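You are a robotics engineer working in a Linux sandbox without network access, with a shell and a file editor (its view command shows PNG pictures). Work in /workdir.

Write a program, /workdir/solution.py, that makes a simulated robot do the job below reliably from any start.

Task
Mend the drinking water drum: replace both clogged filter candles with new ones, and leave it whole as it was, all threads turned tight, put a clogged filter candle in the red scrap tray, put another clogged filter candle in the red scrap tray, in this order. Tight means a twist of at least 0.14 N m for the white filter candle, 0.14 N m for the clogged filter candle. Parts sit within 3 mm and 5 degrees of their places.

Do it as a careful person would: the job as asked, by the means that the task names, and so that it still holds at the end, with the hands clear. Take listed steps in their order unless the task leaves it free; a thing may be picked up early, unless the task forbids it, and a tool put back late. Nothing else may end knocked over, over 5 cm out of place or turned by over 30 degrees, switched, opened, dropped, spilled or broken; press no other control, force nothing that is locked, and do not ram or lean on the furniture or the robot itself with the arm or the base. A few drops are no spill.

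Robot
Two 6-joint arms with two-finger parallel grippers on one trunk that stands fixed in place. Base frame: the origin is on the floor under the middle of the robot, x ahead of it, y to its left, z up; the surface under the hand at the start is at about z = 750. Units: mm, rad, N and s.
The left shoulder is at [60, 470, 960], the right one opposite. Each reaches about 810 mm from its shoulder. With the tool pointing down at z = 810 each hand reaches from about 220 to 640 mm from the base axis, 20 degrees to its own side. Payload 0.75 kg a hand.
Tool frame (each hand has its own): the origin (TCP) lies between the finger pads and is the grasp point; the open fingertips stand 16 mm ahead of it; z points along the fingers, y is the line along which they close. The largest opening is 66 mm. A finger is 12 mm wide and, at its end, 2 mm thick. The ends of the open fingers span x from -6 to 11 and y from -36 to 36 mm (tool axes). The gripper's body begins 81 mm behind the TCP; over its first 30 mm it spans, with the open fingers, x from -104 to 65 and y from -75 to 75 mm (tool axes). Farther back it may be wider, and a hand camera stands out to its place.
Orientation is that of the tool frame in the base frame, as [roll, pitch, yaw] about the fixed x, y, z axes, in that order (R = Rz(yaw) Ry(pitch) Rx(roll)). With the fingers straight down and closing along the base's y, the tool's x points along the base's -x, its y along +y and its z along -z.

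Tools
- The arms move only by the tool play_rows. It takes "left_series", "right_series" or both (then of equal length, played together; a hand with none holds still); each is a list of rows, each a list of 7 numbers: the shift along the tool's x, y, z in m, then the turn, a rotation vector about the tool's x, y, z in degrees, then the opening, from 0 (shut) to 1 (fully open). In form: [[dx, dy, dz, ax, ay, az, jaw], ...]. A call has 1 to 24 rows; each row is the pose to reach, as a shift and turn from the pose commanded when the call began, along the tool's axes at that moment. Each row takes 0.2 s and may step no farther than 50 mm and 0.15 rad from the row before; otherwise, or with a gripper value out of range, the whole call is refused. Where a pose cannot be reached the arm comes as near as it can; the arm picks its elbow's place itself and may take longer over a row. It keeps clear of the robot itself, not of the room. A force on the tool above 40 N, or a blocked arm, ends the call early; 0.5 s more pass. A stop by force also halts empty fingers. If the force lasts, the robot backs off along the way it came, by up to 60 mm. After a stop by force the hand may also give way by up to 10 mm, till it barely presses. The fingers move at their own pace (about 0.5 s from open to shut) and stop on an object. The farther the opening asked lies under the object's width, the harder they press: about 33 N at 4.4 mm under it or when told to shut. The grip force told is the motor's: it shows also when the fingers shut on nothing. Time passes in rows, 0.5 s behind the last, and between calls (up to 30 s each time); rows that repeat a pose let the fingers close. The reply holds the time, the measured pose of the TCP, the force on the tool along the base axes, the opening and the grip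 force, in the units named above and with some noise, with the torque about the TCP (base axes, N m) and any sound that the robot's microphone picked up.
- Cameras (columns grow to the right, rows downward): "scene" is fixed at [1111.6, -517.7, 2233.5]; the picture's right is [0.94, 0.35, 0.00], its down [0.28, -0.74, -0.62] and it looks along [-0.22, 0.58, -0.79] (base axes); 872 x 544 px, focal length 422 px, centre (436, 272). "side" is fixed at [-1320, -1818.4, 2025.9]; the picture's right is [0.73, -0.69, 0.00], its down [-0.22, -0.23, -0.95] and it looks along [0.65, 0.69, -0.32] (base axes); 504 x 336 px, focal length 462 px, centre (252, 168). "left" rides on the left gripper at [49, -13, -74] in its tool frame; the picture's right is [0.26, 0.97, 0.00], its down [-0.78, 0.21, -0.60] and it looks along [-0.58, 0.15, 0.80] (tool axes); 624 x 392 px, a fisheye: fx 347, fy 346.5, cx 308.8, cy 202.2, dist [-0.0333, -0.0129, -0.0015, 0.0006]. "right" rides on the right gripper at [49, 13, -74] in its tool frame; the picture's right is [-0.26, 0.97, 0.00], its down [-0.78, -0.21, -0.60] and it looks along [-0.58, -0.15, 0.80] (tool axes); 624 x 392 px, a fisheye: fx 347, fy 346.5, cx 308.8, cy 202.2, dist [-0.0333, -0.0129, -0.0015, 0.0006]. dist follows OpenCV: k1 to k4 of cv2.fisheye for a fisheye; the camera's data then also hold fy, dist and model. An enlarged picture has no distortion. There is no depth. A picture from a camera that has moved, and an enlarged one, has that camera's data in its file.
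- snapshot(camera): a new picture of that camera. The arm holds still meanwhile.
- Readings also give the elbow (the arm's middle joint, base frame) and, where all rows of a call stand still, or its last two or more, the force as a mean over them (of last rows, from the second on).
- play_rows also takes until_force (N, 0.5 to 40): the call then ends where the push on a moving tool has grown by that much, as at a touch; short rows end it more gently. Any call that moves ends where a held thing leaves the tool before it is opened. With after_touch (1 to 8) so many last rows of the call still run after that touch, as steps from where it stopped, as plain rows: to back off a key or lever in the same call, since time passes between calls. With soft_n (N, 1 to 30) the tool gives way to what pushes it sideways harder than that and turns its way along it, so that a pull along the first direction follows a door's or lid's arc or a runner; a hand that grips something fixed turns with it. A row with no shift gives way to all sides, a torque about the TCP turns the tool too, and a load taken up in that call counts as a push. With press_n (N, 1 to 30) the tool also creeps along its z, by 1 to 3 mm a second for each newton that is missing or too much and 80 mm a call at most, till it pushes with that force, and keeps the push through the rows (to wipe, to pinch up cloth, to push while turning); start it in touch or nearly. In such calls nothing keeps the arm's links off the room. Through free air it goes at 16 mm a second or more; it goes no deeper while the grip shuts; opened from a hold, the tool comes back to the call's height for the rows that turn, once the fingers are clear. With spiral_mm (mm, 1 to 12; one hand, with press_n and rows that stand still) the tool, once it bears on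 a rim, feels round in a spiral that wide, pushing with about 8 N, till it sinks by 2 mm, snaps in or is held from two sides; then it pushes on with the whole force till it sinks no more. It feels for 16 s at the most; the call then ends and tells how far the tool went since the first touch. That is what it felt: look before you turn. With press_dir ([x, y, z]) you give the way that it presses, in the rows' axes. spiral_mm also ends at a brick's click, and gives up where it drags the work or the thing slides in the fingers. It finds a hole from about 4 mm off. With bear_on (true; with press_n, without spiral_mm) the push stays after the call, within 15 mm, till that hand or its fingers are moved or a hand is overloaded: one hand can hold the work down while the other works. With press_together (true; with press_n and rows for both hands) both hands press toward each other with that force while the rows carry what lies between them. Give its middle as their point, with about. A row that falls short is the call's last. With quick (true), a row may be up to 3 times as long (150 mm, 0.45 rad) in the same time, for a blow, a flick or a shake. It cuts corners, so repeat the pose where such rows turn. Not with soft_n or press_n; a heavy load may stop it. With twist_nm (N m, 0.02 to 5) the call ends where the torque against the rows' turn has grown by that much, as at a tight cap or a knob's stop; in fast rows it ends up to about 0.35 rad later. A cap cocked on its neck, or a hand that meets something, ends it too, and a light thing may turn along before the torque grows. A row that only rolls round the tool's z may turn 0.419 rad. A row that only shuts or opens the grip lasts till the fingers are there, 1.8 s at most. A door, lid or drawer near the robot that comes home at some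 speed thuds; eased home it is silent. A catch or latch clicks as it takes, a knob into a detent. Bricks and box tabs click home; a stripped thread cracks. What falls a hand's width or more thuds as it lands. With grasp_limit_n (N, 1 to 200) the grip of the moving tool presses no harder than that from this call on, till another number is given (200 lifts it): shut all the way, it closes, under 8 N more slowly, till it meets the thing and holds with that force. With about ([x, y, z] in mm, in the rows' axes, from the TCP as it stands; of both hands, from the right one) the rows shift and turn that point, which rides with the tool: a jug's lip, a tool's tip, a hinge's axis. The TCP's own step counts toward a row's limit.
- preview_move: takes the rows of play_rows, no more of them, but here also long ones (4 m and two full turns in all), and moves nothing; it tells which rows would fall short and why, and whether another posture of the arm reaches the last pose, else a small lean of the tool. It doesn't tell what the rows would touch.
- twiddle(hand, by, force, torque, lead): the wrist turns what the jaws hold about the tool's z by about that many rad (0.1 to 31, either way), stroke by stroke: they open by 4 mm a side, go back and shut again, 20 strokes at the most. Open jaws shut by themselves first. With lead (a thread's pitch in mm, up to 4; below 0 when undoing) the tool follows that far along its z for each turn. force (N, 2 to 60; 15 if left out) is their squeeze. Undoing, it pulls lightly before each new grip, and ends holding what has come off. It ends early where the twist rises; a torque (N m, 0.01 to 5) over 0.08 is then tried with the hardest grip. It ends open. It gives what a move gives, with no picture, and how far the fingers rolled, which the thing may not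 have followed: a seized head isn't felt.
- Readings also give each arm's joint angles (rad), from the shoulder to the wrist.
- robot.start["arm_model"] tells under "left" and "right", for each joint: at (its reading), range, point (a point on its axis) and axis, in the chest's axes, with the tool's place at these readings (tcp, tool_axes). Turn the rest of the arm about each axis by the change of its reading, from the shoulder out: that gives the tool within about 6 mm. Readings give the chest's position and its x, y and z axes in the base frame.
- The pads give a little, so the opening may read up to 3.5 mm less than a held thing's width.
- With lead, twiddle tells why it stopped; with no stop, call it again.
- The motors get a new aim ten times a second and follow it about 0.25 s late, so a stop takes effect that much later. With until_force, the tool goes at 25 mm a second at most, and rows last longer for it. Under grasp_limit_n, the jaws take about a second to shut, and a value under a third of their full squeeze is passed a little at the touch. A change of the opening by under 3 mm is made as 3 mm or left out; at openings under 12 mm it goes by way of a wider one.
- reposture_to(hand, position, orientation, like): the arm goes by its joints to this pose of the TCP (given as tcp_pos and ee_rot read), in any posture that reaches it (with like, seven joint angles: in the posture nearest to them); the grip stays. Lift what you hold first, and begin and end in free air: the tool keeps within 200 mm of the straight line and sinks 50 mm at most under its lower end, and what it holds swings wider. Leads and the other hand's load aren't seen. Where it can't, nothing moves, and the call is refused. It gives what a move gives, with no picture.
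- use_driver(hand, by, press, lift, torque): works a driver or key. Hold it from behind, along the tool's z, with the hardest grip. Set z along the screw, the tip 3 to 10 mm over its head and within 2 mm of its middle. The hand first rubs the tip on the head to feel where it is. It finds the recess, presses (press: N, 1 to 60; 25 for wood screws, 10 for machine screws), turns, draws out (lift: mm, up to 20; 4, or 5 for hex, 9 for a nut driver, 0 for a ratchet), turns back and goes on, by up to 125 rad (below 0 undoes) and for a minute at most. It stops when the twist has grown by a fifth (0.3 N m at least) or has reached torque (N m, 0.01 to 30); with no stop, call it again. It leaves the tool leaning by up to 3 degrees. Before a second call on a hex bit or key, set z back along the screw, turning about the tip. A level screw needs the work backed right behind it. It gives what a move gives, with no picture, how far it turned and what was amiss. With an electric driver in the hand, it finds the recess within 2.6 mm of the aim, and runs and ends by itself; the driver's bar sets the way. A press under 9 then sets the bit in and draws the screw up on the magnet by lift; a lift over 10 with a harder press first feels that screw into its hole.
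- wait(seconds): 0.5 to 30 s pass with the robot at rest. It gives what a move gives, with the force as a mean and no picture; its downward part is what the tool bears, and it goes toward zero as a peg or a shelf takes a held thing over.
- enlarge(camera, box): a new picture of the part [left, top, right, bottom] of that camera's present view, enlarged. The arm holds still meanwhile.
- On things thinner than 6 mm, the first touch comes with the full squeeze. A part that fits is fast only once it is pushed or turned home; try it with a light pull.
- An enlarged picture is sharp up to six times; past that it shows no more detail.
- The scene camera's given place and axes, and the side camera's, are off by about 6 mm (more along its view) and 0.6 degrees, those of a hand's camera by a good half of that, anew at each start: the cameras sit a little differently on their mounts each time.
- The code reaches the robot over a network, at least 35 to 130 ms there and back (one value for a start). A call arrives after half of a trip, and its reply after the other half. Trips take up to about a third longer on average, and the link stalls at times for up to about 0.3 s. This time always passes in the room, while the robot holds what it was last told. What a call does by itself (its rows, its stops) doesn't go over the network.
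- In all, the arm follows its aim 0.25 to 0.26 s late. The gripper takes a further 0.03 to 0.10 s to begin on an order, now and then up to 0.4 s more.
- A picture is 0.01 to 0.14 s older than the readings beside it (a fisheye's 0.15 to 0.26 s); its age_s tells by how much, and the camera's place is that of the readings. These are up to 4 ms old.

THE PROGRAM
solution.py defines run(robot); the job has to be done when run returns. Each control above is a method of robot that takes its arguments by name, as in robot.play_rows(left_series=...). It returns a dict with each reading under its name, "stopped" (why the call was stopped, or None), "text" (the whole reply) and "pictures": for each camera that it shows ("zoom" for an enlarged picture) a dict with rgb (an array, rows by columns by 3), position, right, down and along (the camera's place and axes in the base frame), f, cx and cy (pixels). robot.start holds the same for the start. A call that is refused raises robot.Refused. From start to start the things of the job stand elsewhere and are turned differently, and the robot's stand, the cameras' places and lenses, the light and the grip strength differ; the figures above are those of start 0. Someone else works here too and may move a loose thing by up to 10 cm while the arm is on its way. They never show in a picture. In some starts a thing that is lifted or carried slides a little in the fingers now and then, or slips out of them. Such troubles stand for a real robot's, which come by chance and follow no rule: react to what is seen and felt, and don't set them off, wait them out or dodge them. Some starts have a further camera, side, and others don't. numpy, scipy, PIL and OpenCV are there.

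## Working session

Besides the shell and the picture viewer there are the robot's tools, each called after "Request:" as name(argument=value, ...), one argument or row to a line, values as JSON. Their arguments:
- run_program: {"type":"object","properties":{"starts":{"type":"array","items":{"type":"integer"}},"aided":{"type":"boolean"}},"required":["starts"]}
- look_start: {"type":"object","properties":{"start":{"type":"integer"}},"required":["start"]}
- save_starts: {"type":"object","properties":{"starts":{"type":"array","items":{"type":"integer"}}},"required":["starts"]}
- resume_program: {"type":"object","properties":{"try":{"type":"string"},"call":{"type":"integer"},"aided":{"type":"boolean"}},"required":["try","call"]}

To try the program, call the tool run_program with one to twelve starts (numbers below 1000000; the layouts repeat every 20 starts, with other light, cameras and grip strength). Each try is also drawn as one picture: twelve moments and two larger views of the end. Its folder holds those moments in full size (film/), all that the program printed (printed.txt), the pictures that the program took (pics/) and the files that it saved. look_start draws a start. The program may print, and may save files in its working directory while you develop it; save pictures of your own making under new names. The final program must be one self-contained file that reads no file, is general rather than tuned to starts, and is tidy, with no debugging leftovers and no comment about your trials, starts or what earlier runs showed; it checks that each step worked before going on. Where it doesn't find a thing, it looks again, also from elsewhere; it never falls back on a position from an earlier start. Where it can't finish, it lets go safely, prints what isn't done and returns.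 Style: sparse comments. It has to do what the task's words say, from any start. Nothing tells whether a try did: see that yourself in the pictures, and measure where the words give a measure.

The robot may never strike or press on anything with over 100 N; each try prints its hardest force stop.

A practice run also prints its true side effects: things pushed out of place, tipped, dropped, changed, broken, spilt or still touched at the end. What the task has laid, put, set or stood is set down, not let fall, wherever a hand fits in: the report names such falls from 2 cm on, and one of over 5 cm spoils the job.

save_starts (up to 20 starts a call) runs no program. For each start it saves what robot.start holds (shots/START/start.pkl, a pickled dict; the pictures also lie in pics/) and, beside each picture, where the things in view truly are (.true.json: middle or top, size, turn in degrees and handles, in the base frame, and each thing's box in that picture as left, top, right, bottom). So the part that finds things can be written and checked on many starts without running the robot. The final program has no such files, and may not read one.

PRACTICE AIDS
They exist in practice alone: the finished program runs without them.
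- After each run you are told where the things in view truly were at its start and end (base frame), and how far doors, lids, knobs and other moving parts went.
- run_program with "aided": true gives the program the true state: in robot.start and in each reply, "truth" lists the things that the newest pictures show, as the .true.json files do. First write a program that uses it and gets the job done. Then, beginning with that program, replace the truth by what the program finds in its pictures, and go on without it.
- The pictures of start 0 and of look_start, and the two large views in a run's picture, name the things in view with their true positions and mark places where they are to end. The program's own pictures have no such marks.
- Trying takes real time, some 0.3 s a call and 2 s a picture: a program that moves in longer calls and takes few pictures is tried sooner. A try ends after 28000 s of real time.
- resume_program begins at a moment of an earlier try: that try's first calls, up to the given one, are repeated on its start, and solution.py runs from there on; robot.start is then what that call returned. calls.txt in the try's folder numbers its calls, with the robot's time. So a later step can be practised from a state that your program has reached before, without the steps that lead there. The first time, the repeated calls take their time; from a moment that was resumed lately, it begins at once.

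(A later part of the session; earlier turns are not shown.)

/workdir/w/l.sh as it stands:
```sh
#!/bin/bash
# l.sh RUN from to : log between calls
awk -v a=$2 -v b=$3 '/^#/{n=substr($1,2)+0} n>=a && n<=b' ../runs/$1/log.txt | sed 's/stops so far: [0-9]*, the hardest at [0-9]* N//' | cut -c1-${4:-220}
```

```bash
cd /workdir/w; ./l.sh 014_start25 128 290 200 | sed 's/filt\[.*//; s/drum\[[0-9,]*\]y-90t0//'
```

```text
#128 t286.2 release.press l 2 [474.7, 299.4, 895.5] q [ 0.41  0.39  1.6  -0.05  1.13  2.95] F [-15.3, 7.1, -7.8] tw 0.07 w 45.6
#129 t287.4 release.grip l 2 [476.9, 298.3, 896.2] q [ 0.41  0.39  1.59 -0.05  1.12  2.95] F [-3.5, 2.2, -1.2] tw -0.02 w 57.6
#130 t289.3 release.move l 6 [479.1, 298.4, 943.8] q [ 0.41  0.34  1.5  -0.05  1.26  2.95] F [0.9, -0.5, -8.8] tw -0.0 w 57.6
#131 t292.9 grip_socket.roll l 15 [480.4, 297.5, 948.4] q [ 0.41  0.34  1.49 -0.05  1.27 -2.94] F [15.7, -7.2, 0.8] tw 0.01 w 57.6
     plan [ 0.4   0.34  1.52 -0.    1.28 -2.93] [469. 302. 896.] [ 0. -0. -1.]
#132 t294.1 close_on.grip l 2 [480.3, 297.7, 948.7] q [ 0.41  0.34  1.49 -0.05  1.27 -2.95] F [13.2, -5.1, -1.2] tw -0.02 w 65.6
#133 t295.5 close_on.go l 4 [475.9, 297.7, 941.3] q [ 0.41  0.34  1.51 -0.05  1.26 -2.96] F [1.3, -1.1, 6.4] tw -0.02 w 65.6
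#134 SNAP l close_on.see  whit[385,-95,826]y-90t0 whit[385,-185,826]y-90t0 clog[478,400,849]y-91t0 clog[477,300,855]y-180t0 DRUM[478,350,838]y-91t0 
     track drum 0.90/346 [469.1 352.6 838.6] tilt 0.1 yaw 89.7 err [-8.9  2.6  0.6] moved [0.2 0.6 0.6] 
#135 t297.7 close_on.move l 6 [475.7, 298.5, 896.0] q [ 0.42  0.39  1.59 -0.07  1.13 -2.96] F [1.3, 0.4, 5.1] tw -0.03 w 65.6
#136 t298.9 close_on.grip l 2 [475.5, 298.4, 895.5] q [ 0.42  0.39  1.59 -0.06  1.13 -2.96] F [1.1, -0.9, 8.4] tw -0.0 w 45.6
#137 t302.1 turn.roll l 13 [475.9, 299.3, 895.7] q [ 0.41  0.39  1.59 -0.06  1.13  1.95] F [2.3, -0.1, 8.1] tw 0.11 w 45.6
     turn True undone 28.41
#138 t303.7 take_out.move l 4 [475.1, 299.5, 909.2] q [ 0.41  0.38  1.56 -0.06  1.19  1.96] F [4.1, -2.3, -9.2] tw 0.05 w 45.6
#139 SNAP l logged.take_out  whit[385,-95,826]y-90t0 whit[385,-185,826]y-90t0 clog[478,401,849]y-91t0 clog[475,300,870]y102t1 DRUM[476,351,838]y-91t0 
     track drum 0.87/141 [468.9 352.4 840.2] tilt 0.2 yaw 87.5 err [-7.1  1.4  2.2] moved [0.2 0.  2.2] 
     plan [ 0.4   0.29  1.25 -0.    1.61  1.98] [467. 303. 888.] [-0.  0. -1.]
#140 t306.8 take_out.move l 10 [474.6, 298.2, 1042.8] q [ 0.41  0.28  1.25 -0.05  1.57  1.97] F [2.5, -1.4, -9.0] tw 0.03 w 45.6
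== lay_aside ['clogged0'] try 0 t306.8
#141 SNAP l fetch.hand_over  whit[385,-95,826]y-90t0 whit[385,-185,826]y-90t0 clog[475,298,1003]y103t1 DRUM[476,351,838]y-91t0 
     track clogged0 0.85/128 [ 467.   300.2 1004. ] tilt 0.6 err [-8.   2.2  1. ] moved [-0.  -1.6  0.2] 
#142 t312.5 hand_over.go l 19 [443.6, 166.0, 1087.7] q [0.67 0.1  1.45 0.01 1.07 0.84] F [12.2, -8.3, 1.4] tw -0.06 w 45.6
#143 t316.5 hand_over.go l 17 [383.5, 34.7, 899.3] q [ 0.92  0.41  1.65  0.07  0.53 -0.26] F [0.1, -0.5, 3.9] tw 0.03 w 45.6
#144 t317.5 hand_over.press l 2 [382.9, 35.1, 898.7] q [ 0.92  0.41  1.65  0.07  0.54 -0.26] F [4.1, -3.5, -2.8] tw 0.07 w 45.6
#145 SNAP l fetch.hand_over  whit[385,-95,826]y-90t0 whit[385,-185,826]y-90t0 clog[397,27,861]y-47t30 red[523,-135,786]y-90t0 DRUM[476,351,838]y-91t0 
     track clogged0 0.74/127 [392.5  28.6 863. ] tilt 30.0 err [-4.5  1.6  2. ] moved [-0.   0.1  0.1] 
     plan [0.76 0.79 0.89 0.52 1.36 1.72] [394.  27. 859.] [-0.25  0.44 -0.87]
#146 t323.3 close_on.go r 24 [417.1, -2.7, 919.3] q [0.76 0.79 0.9  0.48 1.32 1.73] F [-16.6, -17.6, -2.8] tw -0.05 w 66.0
#147 t324.1 close_on.go r 1 [417.2, -2.5, 919.4] q [0.77 0.79 0.9  0.48 1.32 1.73] F [-16.0, -16.0, -2.1] tw -0.06 w 66.0
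#148 SNAP r close_on.see  whit[385,-95,826]y-90t0 whit[385,-185,826]y-90t0 clog[397,26,861]y-47t30 red[523,-135,786]y-90t0 DRUM[476,351,838]y-91t0 
     track clogged0 0.83/122 [390.3  26.6 861.1] tilt 30.6 err [-6.7  0.6  0.1] moved [-1.4 -2.7 -1.3] 
#149 t325.7 close_on.move r 4 [404.3, 6.6, 887.8] q [0.79 0.81 0.95 0.49 1.25 1.69] F [4.0, 2.5, 5.5] tw 0.0 w 66.0
#150 t326.7 close_on.move r 2 [406.5, 8.1, 889.6] q [0.8  0.81 0.94 0.47 1.25 1.68] F [-11.9, -12.8, -2.6] tw 0.09 w 66.0
#151 SNAP r close_on.see  whit[385,-95,826]y-90t0 whit[385,-185,826]y-90t0 clog[397,26,862]y-47t30 red[523,-135,786]y-90t0 DRUM[476,351,838]y-91t0 
     track clogged0 0.88/145 [389.5  27.8 863. ] tilt 30.0 err [-7.5  1.8  1. ] moved [-0.7  1.2  2. ] 
#152 t328.8 close_on.move r 6 [393.2, 31.4, 854.8] q [0.84 0.89 0.93 0.5  1.18 1.73] F [-10.9, -13.3, 2.3] tw -0.09 w 66.0
#153 t329.8 close_on.move r 2 [395.5, 29.0, 852.6] q [0.83 0.89 0.93 0.5  1.19 1.73] F [-18.3, -17.9, 0.6] tw 0.02 w 66.0
#154 t330.8 close_on.move r 2 [397.7, 27.0, 853.9] q [0.83 0.89 0.92 0.48 1.2  1.71] F [-2.5, -1.8, 0.0] tw -0.0 w 66.0
#155 t332.0 close_on.grip r 2 [397.4, 26.6, 854.1] q [0.83 0.89 0.92 0.48 1.2  1.71] F [-0.8, -0.1, 1.3] tw 0.09 w 45.4
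#156 t333.0 release.press l 2 [383.5, 35.0, 899.7] q [ 0.92  0.41  1.66  0.07  0.53 -0.26] F [0.7, 1.4, -4.2] tw 0.0 w 45.6
#157 t334.2 release.grip l 2 [383.1, 35.3, 899.7] q [ 0.92  0.41  1.66  0.07  0.54 -0.26] F [-3.8, 4.2, -4.7] tw 0.08 w 57.6
#158 t336.4 release.move l 8 [367.6, 66.4, 967.2] q [ 0.91  0.21  1.71  0.06  0.66 -0.23] F [9.1, -13.3, -2.3] tw 0.03 w 57.6
#159 t341.2 park.go l 20 [342.8, 392.4, 1287.6] q [ 0.31 -0.47  1.39 -0.06  1.47 -0.01] F [3.1, -2.1, -7.1] tw -0.0 w 57.6
#160 SNAP r lay_aside.lay  whit[385,-95,826]y-90t0 whit[385,-185,826]y-90t0 clog[399,26,861]y-47t30 red[523,-135,786]y-90t0 DRUM[476,351,838]y-91t0 
     track clogged0 0.83/136 [390.2  28.4 861.8] tilt 30.2 err [-8.8  2.4  0.8] moved [-0.9  1.3 -0.7] 
     plan [ 1.08  0.94  0.78 -0.    0.89  0.  ] [360.  92. 847.] [ 0.24  0.44 -0.86]
#161 t349.9 lay.go r 24 [384.9, 123.2, 916.1] q [1.07 0.87 0.78 0.01 0.92 0.15] F [-0.6, -2.2, -8.9] tw 0.09 w 45.4
#162 t351.5 lay.go r 5 [381.9, 135.8, 932.3] q [ 1.09  0.86  0.77 -0.04  0.87 -0.01] F [7.9, 15.8, -4.2] tw -0.01 w 45.4
#163 t353.3 lay.go r 6 [381.2, 127.9, 866.6] q [ 1.09  0.95  0.78 -0.04  0.86 -0.01] F [3.6, 3.0, 3.4] tw 0.05 w 45.4
#164 SNAP r lay_aside.lay  whit[385,-95,826]y-90t0 whit[385,-185,826]y-90t0 clog[384,116,863]y152t90 DRUM[476,351,838]y-91t0 red[523,-135,786]y-90t0 
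     track clogged0 0.87/136 [374.  118.2 864.5] tilt 89.8 err [-10.    2.2   1.5] moved [ 0.  0. -0.] 
#165 t355.4 lower.move r 6 [380.1, 127.4, 799.3] q [ 1.09  1.04  0.83 -0.04  0.73  0.02] F [2.2, 4.0, 2.0] tw 0.0 w 45.4
#166 t357.2 lower.move r 6 [380.3, 128.3, 787.8] q [ 1.09  1.05  0.85 -0.04  0.68 -0.01] F [-1.4, -4.9, 6.8] tw 0.06 w 45.4
#167 t358.2 release.press r 2 [380.8, 129.0, 789.1] q [ 1.09  1.05  0.85 -0.04  0.68 -0.01] F [0.8, 0.9, -1.6] tw -0.02 w 45.4
#168 t359.4 release.grip r 2 [380.5, 129.6, 790.1] q [ 1.09  1.05  0.85 -0.04  0.68 -0.01] F [-7.7, -12.8, -1.4] tw -0.09 w 51.4
#169 t360.4 release.grip r 2 [380.6, 129.8, 790.5] q [ 1.09  1.05  0.85 -0.04  0.68 -0.01] F [-6.5, -12.6, -1.6] tw -0.03 w 51.4
#170 t361.6 release.grip r 2 [380.5, 130.4, 790.9] q [ 1.09  1.05  0.84 -0.04  0.68 -0.01] F [-3.3, -6.3, -1.0] tw -0.06 w 66.0
#171 t363.9 release.move r 8 [364.8, 99.1, 856.5] q [ 1.09  0.79  1.13 -0.05  0.64 -0.01] F [9.5, 18.3, -4.7] tw 0.01 w 66.0
#172 SNAP r lay.see  whit[385,-95,826]y-90t0 whit[385,-185,826]y-90t0 clog[384,116,784]y161t92 red[523,-135,786]y-90t0 DRUM[476,351,838]y-91t0 
     track clogged0 0.80/114 [375.9 119.4 784. ] tilt 87.8 err [-8.1  3.4 -0. ] moved [ 1.5  1.  -0.2] 
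== fit [0] try 0 t363.9
     plan [0.43 0.19 2.63 2.41 0.78 0.25] [ 379. -185.  883.] [ 0.46  0.73 -0.5 ]
#173 t371.3 close_on.go r 19 [324.5, -54.6, 1063.9] q [0.76 0.02 1.88 1.16 0.7  0.14] F [10.1, 10.2, 0.9] tw -0.09 w 66.0
#174 t376.7 close_on.go r 24 [291.2, -321.5, 911.1] q [ 0.04 -0.29  2.83  1.72  0.78  0.69] F [10.6, 1.8, -4.9] tw -0.04 w 66.0
#175 t379.6 close_on.go r 11 [335.8, -238.7, 856.0] q [0.43 0.17 2.64 2.38 0.76 0.23] F [-7.2, -5.2, 5.3] tw -0.02 w 66.0
#176 SNAP r close_on.see  whit[385,-95,826]y-90t0 whit[385,-185,826]y-90t0 clog[478,401,849]y-91t0 clog[384,116,784]y161t92 red[523,-135,786]y-90t0
     track new0 0.81/120 [ 380.4 -184.2  827.7] tilt 0.5 err [-4.6  0.8  1.7] moved [1.3 0.4 0.3] 
#177 t381.3 close_on.move r 4 [351.2, -212.8, 837.9] q [0.49 0.29 2.54 2.44 0.76 0.24] F [-7.2, -4.8, 5.9] tw -0.15 w 66.0
#178 SNAP r close_on.see  whit[385,-95,826]y-90t0 whit[385,-185,826]y-90t0 clog[384,116,784]y161t92 red[523,-135,786]y-90t0
     track new0 0.85/147 [ 380.2 -184.1  827.4] tilt 0.5 err [-4.8  0.9  1.4] moved [-0.3  0.1 -0.3] 
#179 t383.4 close_on.move r 6 [373.7, -179.5, 816.7] q [0.56 0.43 2.41 2.54 0.76 0.18] F [-6.6, -6.7, 6.6] tw -0.04 w 66.0
#180 t384.4 close_on.move r 2 [371.4, -179.1, 815.6] q [0.57 0.43 2.41 2.56 0.76 0.15] F [3.8, 0.6, 3.3] tw -0.04 w 66.0
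#181 t386.1 close_on.grip r 2 [370.9, -179.6, 815.3] q [0.57 0.43 2.42 2.56 0.76 0.14] F [0.7, 0.9, 3.3] tw 0.0 w 44.9
#182 t388.1 pick_up.move r 7 [368.1, -181.2, 867.4] q [0.57 0.22 2.43 2.39 0.59 0.37] F [-0.5, -1.2, -13.1] tw 0.07 w 44.8
#183 SNAP r fetch.hand_over  whit[385,-95,826]y-90t0 whit[380,-186,878]y-90t5 clog[478,401,849]y-91t0 clog[384,116,784]y161t92 red[523,-135,786]y-90t0
     track new0 0.79/138 [ 375.  -185.5  879.4] tilt 5.2 err [-5.   0.5  1.4] moved [-0.9 -1.3 -0.7] 
#184 t392.5 hand_over.go r 11 [369.0, -182.8, 1060.5] q [ 0.57 -0.23  2.43  2.41  0.58  0.36] F [6.5, 2.5, -5.6] tw -0.04 w 44.8
#185 t398.0 hand_over.go r 24 [383.9, 32.5, 875.9] q [0.84 0.83 0.97 0.52 1.18 1.69] F [-16.9, -18.6, -1.8] tw 0.03 w 44.7
#186 t399.8 hand_over.go r 6 [394.6, 28.9, 850.6] q [0.86 0.91 0.87 0.38 1.22 1.78] F [-16.4, -19.8, -1.2] tw 0.03 w 44.7
#187 t400.8 hand_over.press r 2 [394.6, 28.9, 850.6] q [0.86 0.91 0.87 0.38 1.22 1.78] F [8.2, 9.7, -0.8] tw 0.05 w 44.7
#188 SNAP r fetch.hand_over  whit[385,-95,826]y-90t0 whit[398,25,859]y-26t27 clog[384,116,784]y161t92 red[523,-135,786]y-90t0 DRUM[476,351,838]y-91t0 
     track new0 0.87/134 [390.1  26.5 860. ] tilt 27.2 err [-7.9  1.5  1. ] moved [ 0.6 -0.9  0.2] 
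     plan [ 0.89  0.24  1.66  0.12  0.78 -0.22] [381.  43. 896.] [ 0.22 -0.4  -0.89]
#189 t402.3 close_on.grip l 2 [338.5, 393.6, 1292.9] q [ 0.3  -0.48  1.39 -0.05  1.48 -0.01] F [2.8, -2.5, 5.9] tw 0.01 w 65.6
#190 t407.2 close_on.go l 21 [365.6, 63.9, 968.5] q [ 0.9   0.23  1.66  0.08  0.75 -0.26] F [0.5, -1.8, 5.9] tw 0.02 w 65.6
#191 SNAP l close_on.see  whit[385,-95,826]y-90t0 whit[397,25,858]y-26t28 clog[384,116,784]y161t92 red[523,-135,786]y-90t0 DRUM[476,351,838]y-91t0 
     track new0 0.69/93 [391.6  26.6 859.4] tilt 27.4 err [-5.4  1.6  1.4] moved [2.  0.7 1.2] 
#192 t409.2 close_on.move l 4 [373.7, 53.9, 934.1] q [ 0.9   0.32  1.65  0.09  0.69 -0.27] F [-7.1, 8.8, 2.3] tw 0.08 w 65.6
#193 t410.2 close_on.move l 2 [377.0, 52.8, 938.2] q [ 0.89  0.32  1.64  0.11  0.69 -0.28] F [0.8, -2.6, -1.0] tw 0.04 w 65.6
#194 SNAP l close_on.see  whit[385,-95,826]y-90t0 whit[397,24,857]y-26t28 clog[384,116,784]y161t92 red[523,-135,786]y-90t0 DRUM[476,351,838]y-91t0 
     track new0 0.75/114 [392.   26.2 859.5] tilt 27.5 err [-5.   2.2  2.5] moved [ 0.4 -0.4  0.1] 
#195 t412.0 close_on.move l 6 [380.2, 35.6, 899.9] q [ 0.91  0.42  1.61  0.12  0.61 -0.28] F [-8.1, 10.8, 1.5] tw 0.07 w 65.6 left hand out of reach, approached as far as the arm can: row 5 (row 5: th
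#196 t412.8 close_on.move l 2 [380.5, 33.7, 900.3] q [ 0.92  0.42  1.61  0.1   0.61 -0.27] F [-6.5, 8.1, 3.0] tw -0.05 w 65.6 left hand out of reach, approached as far as the arm can: row 1 (row 1: th
#197 t413.6 close_on.move l 2 [380.6, 33.5, 900.2] q [ 0.92  0.42  1.61  0.1   0.61 -0.27] F [-5.4, 7.8, 2.4] tw -0.04 w 65.6 left hand out of reach, approached as far as the arm can: row 1 (row 1: th
#198 t414.4 close_on.move l 2 [380.6, 33.4, 900.2] q [ 0.92  0.42  1.61  0.1   0.61 -0.27] F [-4.7, 7.1, 3.2] tw -0.03 w 65.6 left hand out of reach, approached as far as the arm can: row 1 (row 1: th
#199 t415.4 close_on.move l 2 [380.7, 33.3, 900.2] q [ 0.92  0.42  1.61  0.1   0.61 -0.27] F [-5.7, 7.5, 2.5] tw -0.01 w 65.6 left hand out of reach, approached as far as the arm can: row 1 (row 1: th
#200 t416.2 close_on.move l 2 [380.8, 33.3, 900.2] q [ 0.92  0.42  1.61  0.1   0.6  -0.27] F [-5.0, 6.2, 2.5] tw 0.02 w 65.6 left hand out of reach, approached as far as the arm can: row 1 (row 1: the
#201 t417.4 close_on.grip l 2 [382.9, 34.3, 900.0] q [ 0.91  0.42  1.61  0.1   0.6  -0.28] F [-5.2, 7.6, 2.0] tw -0.01 w 45.6
#202 t418.4 release.press r 2 [392.0, 27.1, 845.4] q [0.87 0.91 0.89 0.38 1.22 1.78] F [15.5, 18.7, 0.7] tw -0.15 w 44.7
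#203 t419.6 release.grip r 2 [391.6, 26.4, 845.2] q [0.86 0.91 0.89 0.38 1.22 1.79] F [-0.8, -0.1, -2.1] tw 0.01 w 57.8
#204 t420.5 release.move r 8 [390.2, 24.9, 846.2] q [0.86 0.91 0.89 0.38 1.23 1.79] F [-9.7, -9.5, -4.0] tw -0.07 w 57.8 right hand out of reach, approached as far as the arm can: row 1 (row 1: the ar
!! TROUBLE the right hand has no free way ['fit', 'put_in', 'fetch', 'hand_over', 'park', 'go']
#205 t427.6 recover.move l 4 [382.2, 35.7, 923.3] q [ 0.91  0.38  1.6   0.09  0.65 -0.19] F [3.2, -4.2, -13.0] tw -0.02 w 45.6
#206 t428.9 release.press r 3 [390.6, 32.7, 844.5] q [0.86 0.94 0.83 0.41 1.26 1.78] F [-14.1, -16.0, 25.5] tw -0.26 w 57.8
#207 t429.9 release.grip r 2 [390.2, 32.8, 844.0] q [0.86 0.94 0.83 0.41 1.26 1.78] F [-10.6, -11.7, 24.9] tw -0.22 w 57.8
#208 t432.3 release.move r 9 [415.2, 17.3, 863.1] q [0.82 0.92 0.82 0.39 1.28 1.8 ] F [18.5, 22.9, -3.4] tw 0.06 w 57.9
== fit [0] try 1 t432.3
#209 SNAP l put_in.see  whit[385,-95,826]y-90t0 whit[404,22,893]y-16t36 clog[384,116,784]y161t92 red[523,-135,786]y-90t0 DRUM[476,351,838]y-91t0 
     track new0 0.69/113 [398.2  23.2 894.7] tilt 35.9 err [-5.8  1.2  1.7] moved [ 0.1 -2.7  0.3] 
     plan [ 0.4   0.39  1.08 -0.    1.79 -0.18] [469. 301. 894.] [-0.1   0.05 -0.99]
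!! TROUBLE the left hand has no free way ['fit', 'put_in', 'go']
#210 t440.6 recover.move l 3 [387.8, 37.3, 945.3] q [ 0.91  0.35  1.57  0.07  0.69 -0.17] F [4.3, -3.1, -15.8] tw -0.03 w 45.5
#211 t441.8 release.press r 3 [405.2, 20.8, 867.2] q [0.83 0.92 0.81 0.42 1.3  1.83] F [-6.7, -0.7, 23.5] tw 0.4 w 57.5
#212 t442.8 release.grip r 2 [404.0, 20.5, 866.4] q [0.83 0.92 0.81 0.43 1.31 1.83] F [-17.4, -10.9, 21.4] tw 0.35 w 57.5
#213 t445.2 release.move r 9 [424.7, 3.5, 889.7] q [0.78 0.88 0.81 0.42 1.33 1.84] F [6.5, 15.9, -2.8] tw 0.08 w 58.1
== fit [0] try 2 t445.2
#214 SNAP l put_in.see  whit[385,-95,826]y-90t0 whit[409,18,916]y-11t44 clog[384,116,784]y161t92 red[523,-135,786]y-90t0 DRUM[476,351,838]y-91t0 
     track new0 0.77/102 [403.1  18.9 917.4] tilt 43.7 err [-5.9  0.9  1.4] moved [ 2.3 -2.9  1.7] 
     plan [0.27 0.02 1.64 0.27 1.24 1.6 ] [468. 307. 894.] [-0.01 -0.23 -0.97]
#215 t455.7 put_in.go l 5 [373.4, 59.4, 958.1] q [ 0.9   0.27  1.64  0.07  0.74 -0.15] F [19.9, -28.0, -11.1] tw -0.17 w 45.6
#216 t461.2 put_in.go l 24 [444.2, 300.5, 1061.3] q [0.32 0.   1.61 0.22 1.23 1.3 ] F [2.0, -1.6, -8.8] tw 0.09 w 45.6
#217 t463.0 put_in.go l 6 [438.8, 339.0, 1078.2] q [ 0.21 -0.04  1.61  0.25  1.32  1.55] F [2.7, -1.4, -9.2] tw 0.01 w 45.6
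#218 t464.6 put_in.go l 5 [442.8, 315.1, 1046.2] q [ 0.29 -0.01  1.67  0.22  1.2   1.59] F [-0.4, 0.7, 4.5] tw -0.03 w 45.6
#219 SNAP l put_in.see  whit[385,-95,826]y-90t0 whit[454,318,1002]y120t18 clog[478,401,849]y-91t0 clog[384,116,784]y161t92 red[523,-135,786]y-90t0 DRUM[476,351,838]y-91t0 
     track drum 0.88/263 [469.2 350.5 838.1] tilt 0.2 yaw 87.6 err [-6.8 -0.5  0.1] moved [-0.  -1.7  0.1] 
     track new0 0.46/111 [ 445.4  300.6 1011.1] tilt 14.7 err [ -8.6 -17.4   9.1] moved [ 0.9 -7.6  7.7] UNSURE
     find new0 None
!! TROUBLE the new candle was not seen at its place ['fit', 'put_in', 'see']
#220 t472.6 recover.move l 3 [435.4, 318.1, 1050.9] q [ 0.29 -0.02  1.66  0.21  1.25  1.61] F [3.0, -1.0, -8.7] tw -0.01 w 45.6
== fit [0] try 3 t472.6
#221 SNAP l put_in.see  whit[385,-95,826]y-90t0 whit[445,321,1007]y120t17 clog[478,401,849]y-91t0 clog[384,116,784]y161t92 red[523,-135,786]y-90t0 DRUM[476,351,838]y-91t0 
     track new0 0.34/117 [ 437.1  303.7 1008. ] tilt 17.0 err [ -7.9 -17.3   1. ] moved [ 1.2 -7.5 -0.3] UNSURE
     find new0 None
!! TROUBLE the new candle was not seen at its place ['fit', 'put_in', 'see']
#222 t480.4 recover.move l 3 [428.9, 320.9, 1053.7] q [ 0.28 -0.03  1.65  0.21  1.29  1.62] F [3.4, -1.9, -9.2] tw 0.01 w 45.6
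== fit [0] try 4 t480.4
#223 SNAP l put_in.see  whit[385,-95,826]y-90t0 whit[437,324,1009]y120t16 clog[478,401,849]y-91t0 clog[384,116,784]y161t92 red[523,-135,786]y-90t0 DRUM[476,351,838]y-91t0 
     track new0 0.29/98 [ 427.2  312.4 1009.2] tilt 8.1 err [ -9.8 -11.6   0.2] moved [ 0.3 -1.4 -1.5] UNSURE
     find new0 None
!! TROUBLE the new candle was not seen at its place ['fit', 'put_in', 'see']
#224 t488.2 recover.move l 3 [421.5, 323.3, 1055.7] q [ 0.28 -0.03  1.65  0.21  1.33  1.64] F [1.9, -0.7, -9.9] tw -0.02 w 45.6
== lay_aside ['new0'] try 0 t488.2
#225 SNAP l fetch.hand_over  whit[385,-95,826]y-90t0 whit[428,327,1011]y120t15 clog[478,401,849]y-91t0 clog[384,116,784]y161t92 red[523,-135,786]y-90t0 DRUM[476,351,838]y-91t0 f
     track new0 0.38/110 [ 416.4  311.3 1011.8] tilt 8.3 err [-11.6 -15.7   0.8] moved [-1.5 -4.9 -0.8] UNSURE
     find new0 None
#226 t501.4 park.go r 24 [330.8, -385.0, 1219.5] q [ 0.43 -0.57  1.7  -0.18  1.34  0.19] F [8.8, 2.6, 8.5] tw 0.06 w 57.8
#227 t502.6 park.go r 3 [324.3, -391.1, 1222.2] q [ 0.42 -0.6   1.71 -0.19  1.35  0.15] F [6.2, 2.5, 7.6] tw 0.01 w 57.8
#228 t506.8 hand_over.go l 17 [422.9, 185.5, 1052.1] q [0.62 0.09 1.54 0.1  1.13 0.68] F [-11.3, 8.4, -6.4] tw -0.09 w 45.6
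#229 t510.8 hand_over.go l 17 [381.3, 33.8, 913.1] q [ 0.93  0.49  1.41  0.02  0.92 -0.22] F [-10.6, 14.0, -2.0] tw 0.01 w 45.6
#230 t511.8 hand_over.press l 2 [381.0, 34.0, 913.0] q [ 0.93  0.49  1.41  0.02  0.93 -0.22] F [-2.0, 3.1, -2.1] tw 0.03 w 45.6
#231 SNAP l fetch.hand_over  whit[385,-95,826]y-90t0 whit[397,15,876]y-16t47 clog[384,116,784]y161t92 red[523,-135,786]y-90t0 DRUM[476,351,838]y-91t0 
     track new0 0.64/85 [390.2  24.  870.6] tilt 33.5 err [-6.8  9.  -5.4] moved [ 2.5  0.2 -1.3] 
     plan [0.78 0.74 0.94 0.45 1.33 1.72] [392.  22. 867.] [-0.2   0.41 -0.89]
#232 t513.5 close_on.grip r 2 [323.4, -391.7, 1221.1] q [ 0.42 -0.6   1.71 -0.19  1.35  0.15] F [1.7, 1.8, -1.3] tw 0.04 w 65.7
#233 t524.8 close_on.go r 24 [371.5, 0.7, 1112.0] q [0.84 0.32 1.15 0.47 1.08 1.69] F [-11.5, -13.4, -7.2] tw -0.11 w 65.7
#234 t527.7 close_on.go r 12 [426.3, 13.0, 933.7] q [0.79 0.74 0.94 0.45 1.18 1.71] F [17.6, 15.4, 7.4] tw -0.02 w 65.7  stopped in row 12 (right hand): the force on the tool passed its limit at 40 N 
!! TROUBLE the right arm was stopped ['lay_aside', 'fetch', 'hand_over', 'close_on', 'go', 'sweep', 'follow', 'play', 'ended']
#235 t528.9 recover.move l 3 [377.9, 61.1, 872.4] q [ 0.9   0.54  1.43  0.02  0.99 -0.1 ] F [-2.1, 3.1, 0.5] tw 0.06 w 45.6 
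#236 t529.9 release.press r 2 [434.4, 20.4, 953.5] q [0.79 0.74 0.89 0.45 1.18 1.72] F [2.9, 2.3, 3.7] tw 0.01 w 65.7 
#237 t530.9 release.grip r 2 [434.4, 20.5, 953.4] q [0.79 0.74 0.89 0.45 1.18 1.72] F [2.7, 3.7, 3.5] tw -0.02 w 65.7 
#238 t533.3 release.move r 9 [472.1, -41.0, 1011.6] q [0.66 0.66 0.83 0.45 1.35 1.76] F [-0.3, -0.6, -7.1] tw -0.03 w 65.7 
== lay_aside ['new0'] try 1 t533.3
#239 SNAP l fetch.hand_over  whit[385,-95,826]y-90t0 whit[392,48,831]y-10t38 clog[384,116,784]y161t92 red[523,-135,786]y-90t0 DRUM[476,351,838]y-91t0 
     track new0 0.75/84 [384.6  58.8 826.8] tilt 24.2 err [-7.4 10.8 -4.2] moved [ 1.3  1.7 -0.2] 
#240 t534.9 go.anchor r 0 [473.6, -42.7, 1011.2] q [0.66 0.67 0.83 0.44 1.35 1.72] F [-12.3, -9.5, -2.8] tw 0.02 w 65.7 
#241 t540.0 park.go r 22 [347.2, -391.2, 1284.7] q [ 0.3  -0.45  1.39 -0.05  1.48 -0.08] F [8.6, 0.8, 12.0] tw -0.01 w 65.7 
#242 t541.9 hand_over.go l 6 [394.1, 56.1, 892.5] q [ 0.85  0.55  1.36  0.14  1.02 -0.33] F [-2.5, 2.4, -2.1] tw 0.04 w 45.6 
#243 t542.9 hand_over.press l 2 [387.1, 62.5, 881.5] q [ 0.85  0.55  1.4   0.14  1.02 -0.33] F [2.7, -1.2, 2.7] tw -0.01 w 45.6 
#244 SNAP l fetch.hand_over  whit[385,-95,826]y-90t0 whit[397,44,843]y-15t41 clog[384,116,784]y161t92 red[523,-135,786]y-90t0 DRUM[476,351,838]y-91t0 
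     track new0 0.72/85 [392.6  56.1 838. ] tilt 25.8 err [-4.4 12.1 -5. ] moved [ 1.   0.7 -0.1] 
     plan [0.76 0.93 0.74 0.6  1.38 1.66] [394.  54. 834.] [-0.3   0.48 -0.83]
#245 t553.0 close_on.go r 11 [177.5, -443.6, 1382.0] q [ 0.29 -0.92  1.39 -0.04  1.48 -0.1 ] F [0.5, 2.2, 0.5] tw 0.01 w 65.7 
#246 t558.5 close_on.go r 24 [453.2, -36.9, 1019.4] q [0.69 0.63 0.85 0.45 1.37 1.37] F [-18.2, -15.1, -6.7] tw -0.06 w 65.7 
#247 t561.1 close_on.go r 10 [436.2, 17.4, 903.3] q [0.74 0.93 0.71 0.57 1.35 1.65] F [7.3, -3.1, 15.6] tw -0.28 w 65.7 
#248 SNAP r close_on.see  whit[385,-95,826]y-90t0 whit[397,58,824]y-14t38 clog[384,116,784]y161t92 red[523,-135,786]y-90t0 DRUM[476,351,838]y-91t0 
     track new0 0.01/97 [390.7  70.  818.5] tilt 23.3 err [-6.3 12.  -5.5] moved [ 0.9  0.3 -0.2] UNSURE
     find new0 None
!! TROUBLE the new candle was not seen at its place ['lay_aside', 'fetch', 'hand_over', 'close_on', 'see']
#249 t568.8 recover.move l 3 [379.3, 82.9, 855.6] q [ 0.84  0.57  1.44  0.13  1.05 -0.29] F [9.9, -6.3, -8.2] tw -0.17 w 45.6 
#250 t569.8 release.press r 2 [430.6, 19.3, 892.6] q [0.75 0.94 0.72 0.57 1.35 1.66] F [8.4, 1.5, 11.8] tw -0.09 w 65.7 heard: thud, thud 
#251 t570.8 release.grip r 2 [430.3, 19.5, 892.4] q [0.75 0.94 0.72 0.57 1.35 1.66] F [6.7, -0.4, 10.8] tw -0.11 w 65.7 
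#252 t573.0 release.move r 8 [451.8, -19.8, 915.0] q [0.68 0.94 0.65 0.55 1.5  1.7 ] F [-5.7, -3.9, -6.2] tw -0.06 w 65.7 
== lay_aside ['new0'] try 2 t573.0
#253 SNAP l fetch.hand_over  whit[385,-95,826]y-90t0 whit[383,64,816]y-15t37 red[523,-135,786]y-90t0 DRUM[476,351,838]y-91t0 
     track new0 0.73/81 [376.7  78.  811.2] tilt 19.1 err [-6.3 14.  -4.8] moved [ 0.4  1.4 -0.3] 
#254 t579.5 park.go r 24 [341.1, -386.7, 1282.6] q [ 0.3  -0.47  1.41 -0.02  1.47  0.  ] F [6.8, 2.6, 12.3] tw 0.01 w 65.7 
#255 t580.7 park.go r 3 [336.9, -391.0, 1283.9] q [ 0.3  -0.49  1.42 -0.04  1.47 -0.02] F [1.5, 2.3, -0.4] tw 0.03 w 65.7 
#256 t582.4 hand_over.go l 5 [382.3, 48.1, 893.3] q [ 0.85  0.54  1.38  0.22  1.01 -0.41] F [2.8, -2.1, -8.2] tw 0.03 w 45.5 
#257 t583.4 hand_over.press l 2 [373.7, 54.7, 880.8] q [ 0.85  0.54  1.42  0.23  1.   -0.41] F [1.1, -2.2, -1.3] tw -0.01 w 45.5 
#258 SNAP l fetch.hand_over  whit[385,-95,826]y-90t0 whit[382,33,845]y-16t45 red[523,-135,786]y-90t0 DRUM[476,351,838]y-91t0 
     track new0 0.72/85 [378.7  46.7 838.2] tilt 26.9 err [-3.3 13.7 -6.8] moved [ 0.7 -0.1  0.2] 
     plan [0.77 0.84 0.9  0.59 1.31 1.67] [380.  45. 834.] [-0.29  0.46 -0.84]
#259 t593.1 close_on.go r 11 [169.7, -443.9, 1378.2] q [ 0.3  -0.95  1.42 -0.04  1.47 -0.02] F [0.2, 1.2, 6.5] tw 0.03 w 65.7 
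#260 t598.5 close_on.go r 24 [423.9, -29.1, 993.7] q [0.73 0.59 1.   0.46 1.31 1.43] F [-14.2, -15.5, -4.1] tw -0.06 w 65.6 
#261 t600.4 close_on.go r 9 [415.6, 7.8, 913.8] q [0.76 0.81 0.9  0.55 1.29 1.63] F [2.5, -13.6, 16.1] tw -0.29 w 65.7 right hand out of reach, approached as far as the arm can: row 6 (row 6: the arm 
#262 SNAP r close_on.see  whit[385,-95,826]y-90t0 whit[383,46,832]y-15t42 red[523,-135,786]y-90t0 DRUM[476,351,838]y-91t0 
     track new0 0.00/98 [376.6  59.2 825.1] tilt 24.2 err [-6.4 13.2 -6.9] moved [-0.8  0.3 -0. ] UNSURE
     find new0 None
!! TROUBLE the new candle was not seen at its place ['lay_aside', 'fetch', 'hand_over', 'close_on', 'see']
#263 t608.3 recover.move l 3 [362.8, 76.3, 859.1] q [ 0.85  0.55  1.46  0.2   1.05 -0.36] F [9.8, -7.1, -15.4] tw -0.07 w 45.5 
#264 t609.3 release.press r 2 [407.8, 12.6, 901.3] q [0.78 0.83 0.9  0.55 1.29 1.64] F [12.6, 3.8, 8.3] tw -0.06 w 65.7 
#265 t610.3 release.grip r 2 [407.5, 12.5, 901.2] q [0.78 0.83 0.91 0.55 1.29 1.64] F [10.5, 3.4, 9.2] tw -0.05 w 65.7 
#266 t612.5 release.move r 8 [433.1, -29.7, 943.2] q [0.69 0.77 0.86 0.52 1.43 1.67] F [-4.0, -2.7, -6.8] tw -0.05 w 65.7 
== lay_aside ['new0'] try 3 t612.5
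#267 SNAP l fetch.hand_over  whit[385,-95,826]y-90t0 whit[367,54,832]y-16t40 red[523,-135,786]y-90t0 DRUM[476,351,838]y-91t0 
     track new0 0.71/79 [363.2  67.5 826.5] tilt 21.8 err [-3.8 13.5 -5.5] moved [ 0.8  0.4 -0.1] 
#268 t618.8 park.go r 24 [347.5, -396.5, 1281.6] q [ 0.22 -0.47  1.42  0.04  1.46 -0.1 ] F [6.9, 2.7, 12.4] tw 0.06 w 65.7 
#269 t622.3 hand_over.go l 14 [424.3, 60.6, 873.5] q [ 0.74  0.76  1.05  0.3   1.32 -0.92] F [-16.8, 14.6, -2.1] tw 0.0 w 45.5 
#270 t623.3 hand_over.press l 2 [397.6, 82.4, 847.0] q [ 0.74  0.75  1.16  0.3   1.34 -0.92] F [16.9, -15.3, -7.3] tw -0.01 w 45.5 
#271 SNAP l fetch.hand_over  whit[385,-95,826]y-90t0 whit[388,61,814]y-40t44 red[523,-135,786]y-90t0 DRUM[476,351,838]y-91t0 
     track new0 0.65/85 [389.8  73.1 806.3] tilt 24.2 err [ 1.8 12.1 -7.7] moved [ 0.6 -0.1 -0. ] 
!! TROUBLE the right hand has no room or reach ['lay_aside', 'fetch', 'hand_over', 'wrapped', 'choose']
#272 t624.9 recover.move l 3 [383.8, 94.1, 859.1] q [ 0.74  0.7   1.23  0.3   1.37 -0.88] F [15.4, -14.2, -6.8] tw 0.03 w 45.5 
== lay_aside ['new0'] try 4 t624.9
#273 SNAP l fetch.hand_over  whit[385,-95,826]y-90t0 whit[372,75,824]y-41t39 DRUM[476,351,838]y-91t0 red[523,-135,786]y-90t0 
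     track new0 0.76/76 [373.   85.8 818. ] tilt 22.6 err [ 1.  10.8 -6. ] moved [-1.4  0.2 -0.4] 
#274 t628.0 hand_over.go l 8 [383.0, 48.6, 923.0] q [ 0.85  0.52  1.3   0.2   1.14 -0.36] F [5.0, -5.3, -7.2] tw -0.01 w 45.5 
#275 t629.0 hand_over.press l 2 [377.1, 53.3, 914.6] q [ 0.85  0.52  1.33  0.2   1.13 -0.36] F [4.8, -5.5, 0.2] tw 0.0 w 45.5 
#276 SNAP l fetch.hand_over  whit[385,-95,826]y-90t0 whit[383,34,876]y-19t39 red[523,-135,786]y-90t0 DRUM[476,351,838]y-91t0 
     track new0 0.70/85 [380.1  44.3 871.4] tilt 26.0 err [-2.9 10.3 -4.6] moved [-0.1 -1.   0.5] 
     plan [0.76 0.81 0.86 0.59 1.38 1.72] [381.  43. 867.] [-0.3   0.48 -0.83]
#277 t638.3 close_on.go r 11 [235.5, -434.5, 1352.9] q [-1.04 -0.78  1.44  1.07  1.84 -0.7 ] F [-1.5, -2.7, 4.5] tw 0.02 w 65.7 right hand out of reach, approached as far as the arm can: row 7 (row 7:
#278 t639.2 close_on.go r 24 [236.5, -432.6, 1349.4] q [-0.81 -0.78  1.44  0.9   1.74 -0.63] F [-1.5, -1.0, -1.3] tw -0.02 w 65.7 right hand out of reach, approached as far as the arm can: row 1 (row 
#279 t640.0 close_on.go r 18 [240.7, -430.9, 1347.2] q [-0.59 -0.78  1.46  0.73  1.63 -0.54] F [1.9, -1.8, 11.8] tw -0.04 w 65.7 right hand out of reach, approached as far as the arm can: row 1 (row 1
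#280 SNAP r close_on.see  whit[385,-95,826]y-90t0 whit[381,35,874]y-19t39 clog[478,401,849]y-91t0 red[523,-135,786]y-90t0 DRUM[476,351,838]y-91t0 
     track new0 0.00/0 [377.9  46.8 869.1] tilt 25.5 err [-3.1 11.8 -4.9] moved [0. 0. 0.] UNSURE
     find new0 None
!! TROUBLE the new candle was not seen at its place ['lay_aside', 'fetch', 'hand_over', 'close_on', 'see']
Traceback (most recent call last):
  File "solution.py", line 1612, in logged
    try: step(*a)
         ~~~~^^^^
  File "solution.py", line 1379, in lay_aside
    self.fetch(self.right, candle)
    ~~~~~~~~~~^^^^^^^^^^^^^^^^^^^^
  File "solution.py", line 1154, in fetch
    self.hand_over(self.other(arm), arm)
    ~~~~~~~~~~~~~~^^^^^^^^^^^^^^^^^^^^^^
  File "solution.py", line 1133, in hand_over
    self.close_on(taker, candle, *self.choose(taker, options, [giver]))
    ~~~~~~~~~~~~~^^^^^^^^^^^^^^^^^^^^^^^^^^^^^^^^^^^^^^^^^^^^^^^^^^^^^^
  File "solution.py", line 1061, in close_on
    self.see(arm, thing)
    ~~~~~~~~^^^^^^^^^^^^
  File "solution.py", line 952, in see
    raise Trouble(f'the {thing.name} was not seen at its place')
<run_path>.Trouble: the new candle was not seen at its place

During handling of the above exception, another exception occurred:

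Traceback (most recent call last):
  File "solution.py", line 1622, in run
    try: plain_run(Spy(robot))
         ~~~~~~~~~^^^^^^^^^^^^
  File "solution.py", line 1543, in run
    job.let_go()
    ~~~~~~~~~~^^
  File "solution.py", line 1520, in let_go
    self.attempt(self.lay_aside, arm.held)
    ~~~~~~~~~~~~^^^^^^^^^^^^^^^^^^^^^^^^^^
  File "solution.py", line 1617, in _attempt
    return _att(s,logged,*a)
  File "solution.py", line 1508, in attempt
    step(*arguments)
    ~~~~^^^^^^^^^^^^
  File "solution.py", line 1615, in logged
    if DEV['troubles']>DEV.get('most',9): raise RuntimeError('too many troubles')
                                          ^^^^^^^^^^^^^^^^^^^^^^^^^^^^^^^^^^^^^^^
RuntimeError: too many troubles

END t 640.0 real 1595 cpu 158
```

View /workdir/runs/014_start25/film.png

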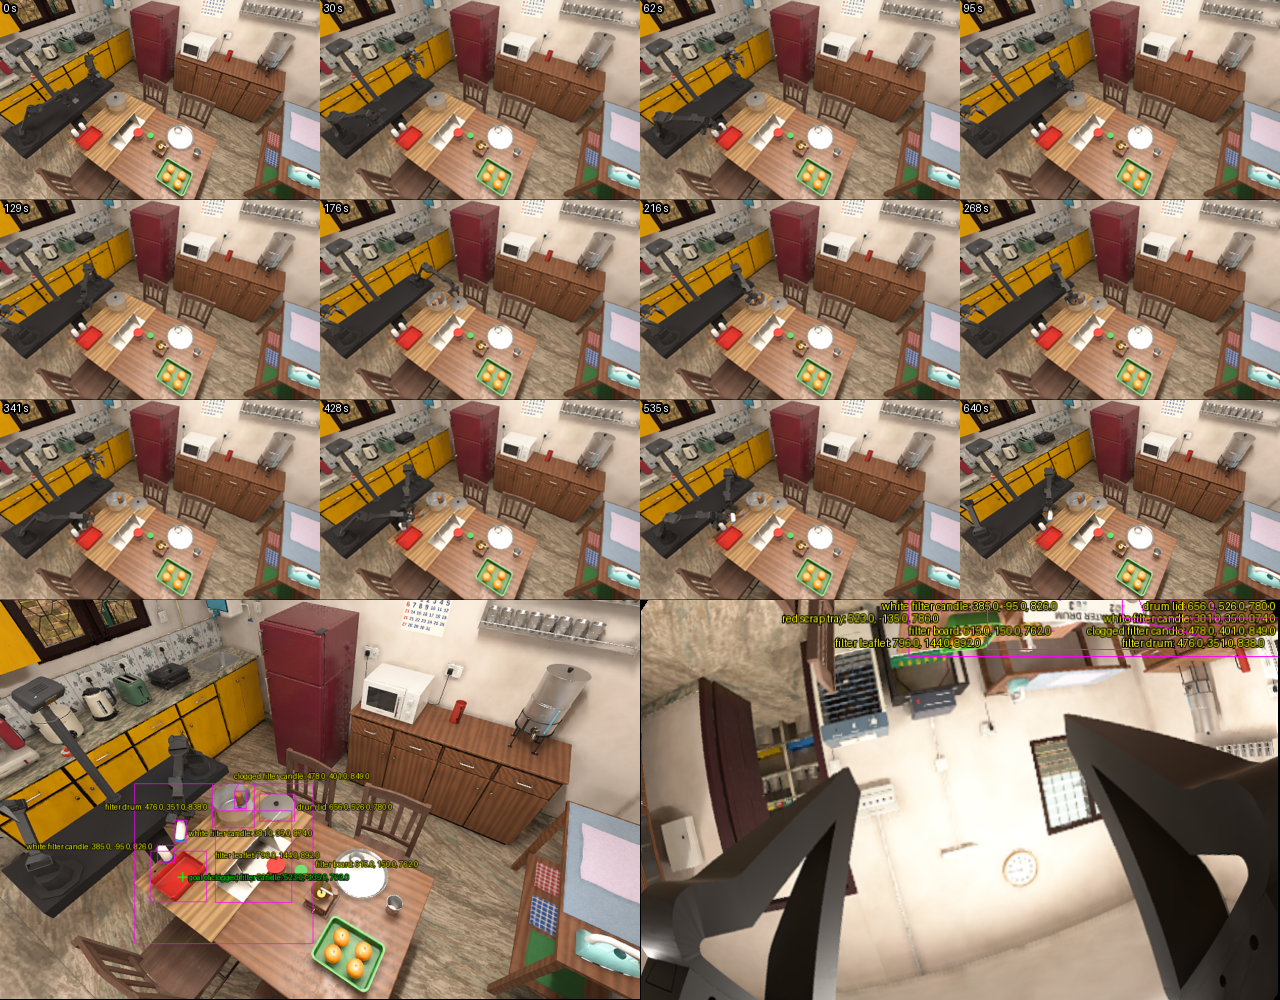

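```bash
cd /workdir/runs; grep -H "out of reach" 014*/log.txt 013*/log.txt | sed 's/F \[.*w [0-9.]* //' | cut -c1-420 | awk '!s[substr($0,1,16)]++ || /#(195|204|261|277) /'; grep -c "out of reach" 014*/log.txt 013*/log.txt
```

```text
014_start25/log.txt:#195 t412.0 close_on.move l 6 [380.2, 35.6, 899.9] q [ 0.91  0.42  1.61  0.12  0.61 -0.28] (row 5: the arm would meet the other arm; short by 6.0 mm and 0.0 rad)
014_start25/log.txt:#204 t420.5 release.move r 8 [390.2, 24.9, 846.2] q [0.86 0.91 0.89 0.38 1.23 1.79] (row 1: the arm would meet the other arm; short by 15.0 mm and 0.017 rad)
014_start25/log.txt:#261 t600.4 close_on.go r 9 [415.6, 7.8, 913.8] q [0.76 0.81 0.9  0.55 1.29 1.63] (row 6: the arm would meet the other arm; short by 7.0 mm and 0.017 rad) stops so far: 1, the hardest at 40 N
014_start25/log.txt:#277 t638.3 close_on.go r 11 [235.5, -434.5, 1352.9] q [-1.04 -0.78  1.44  1.07  1.84 -0.7 ] (row 7: the arm can't take that pose from this posture; short by 25.0 mm and 0.052 rad) stops so far: 1, the hardest at 40 N
014_start20/log.txt:0
014_start21/log.txt:0
014_start22/log.txt:0
014_start25/log.txt:11
014_start26/log.txt:0
014_start27/log.txt:0
014_start30/log.txt:0
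014_start31/log.txt:0
014_start32/log.txt:0
014_start39/log.txt:0
013_start0/log.txt:0
013_start1/log.txt:0
013_start10/log.txt:0
013_start19/log.txt:0
013_start2/log.txt:0
013_start8/log.txt:0
```

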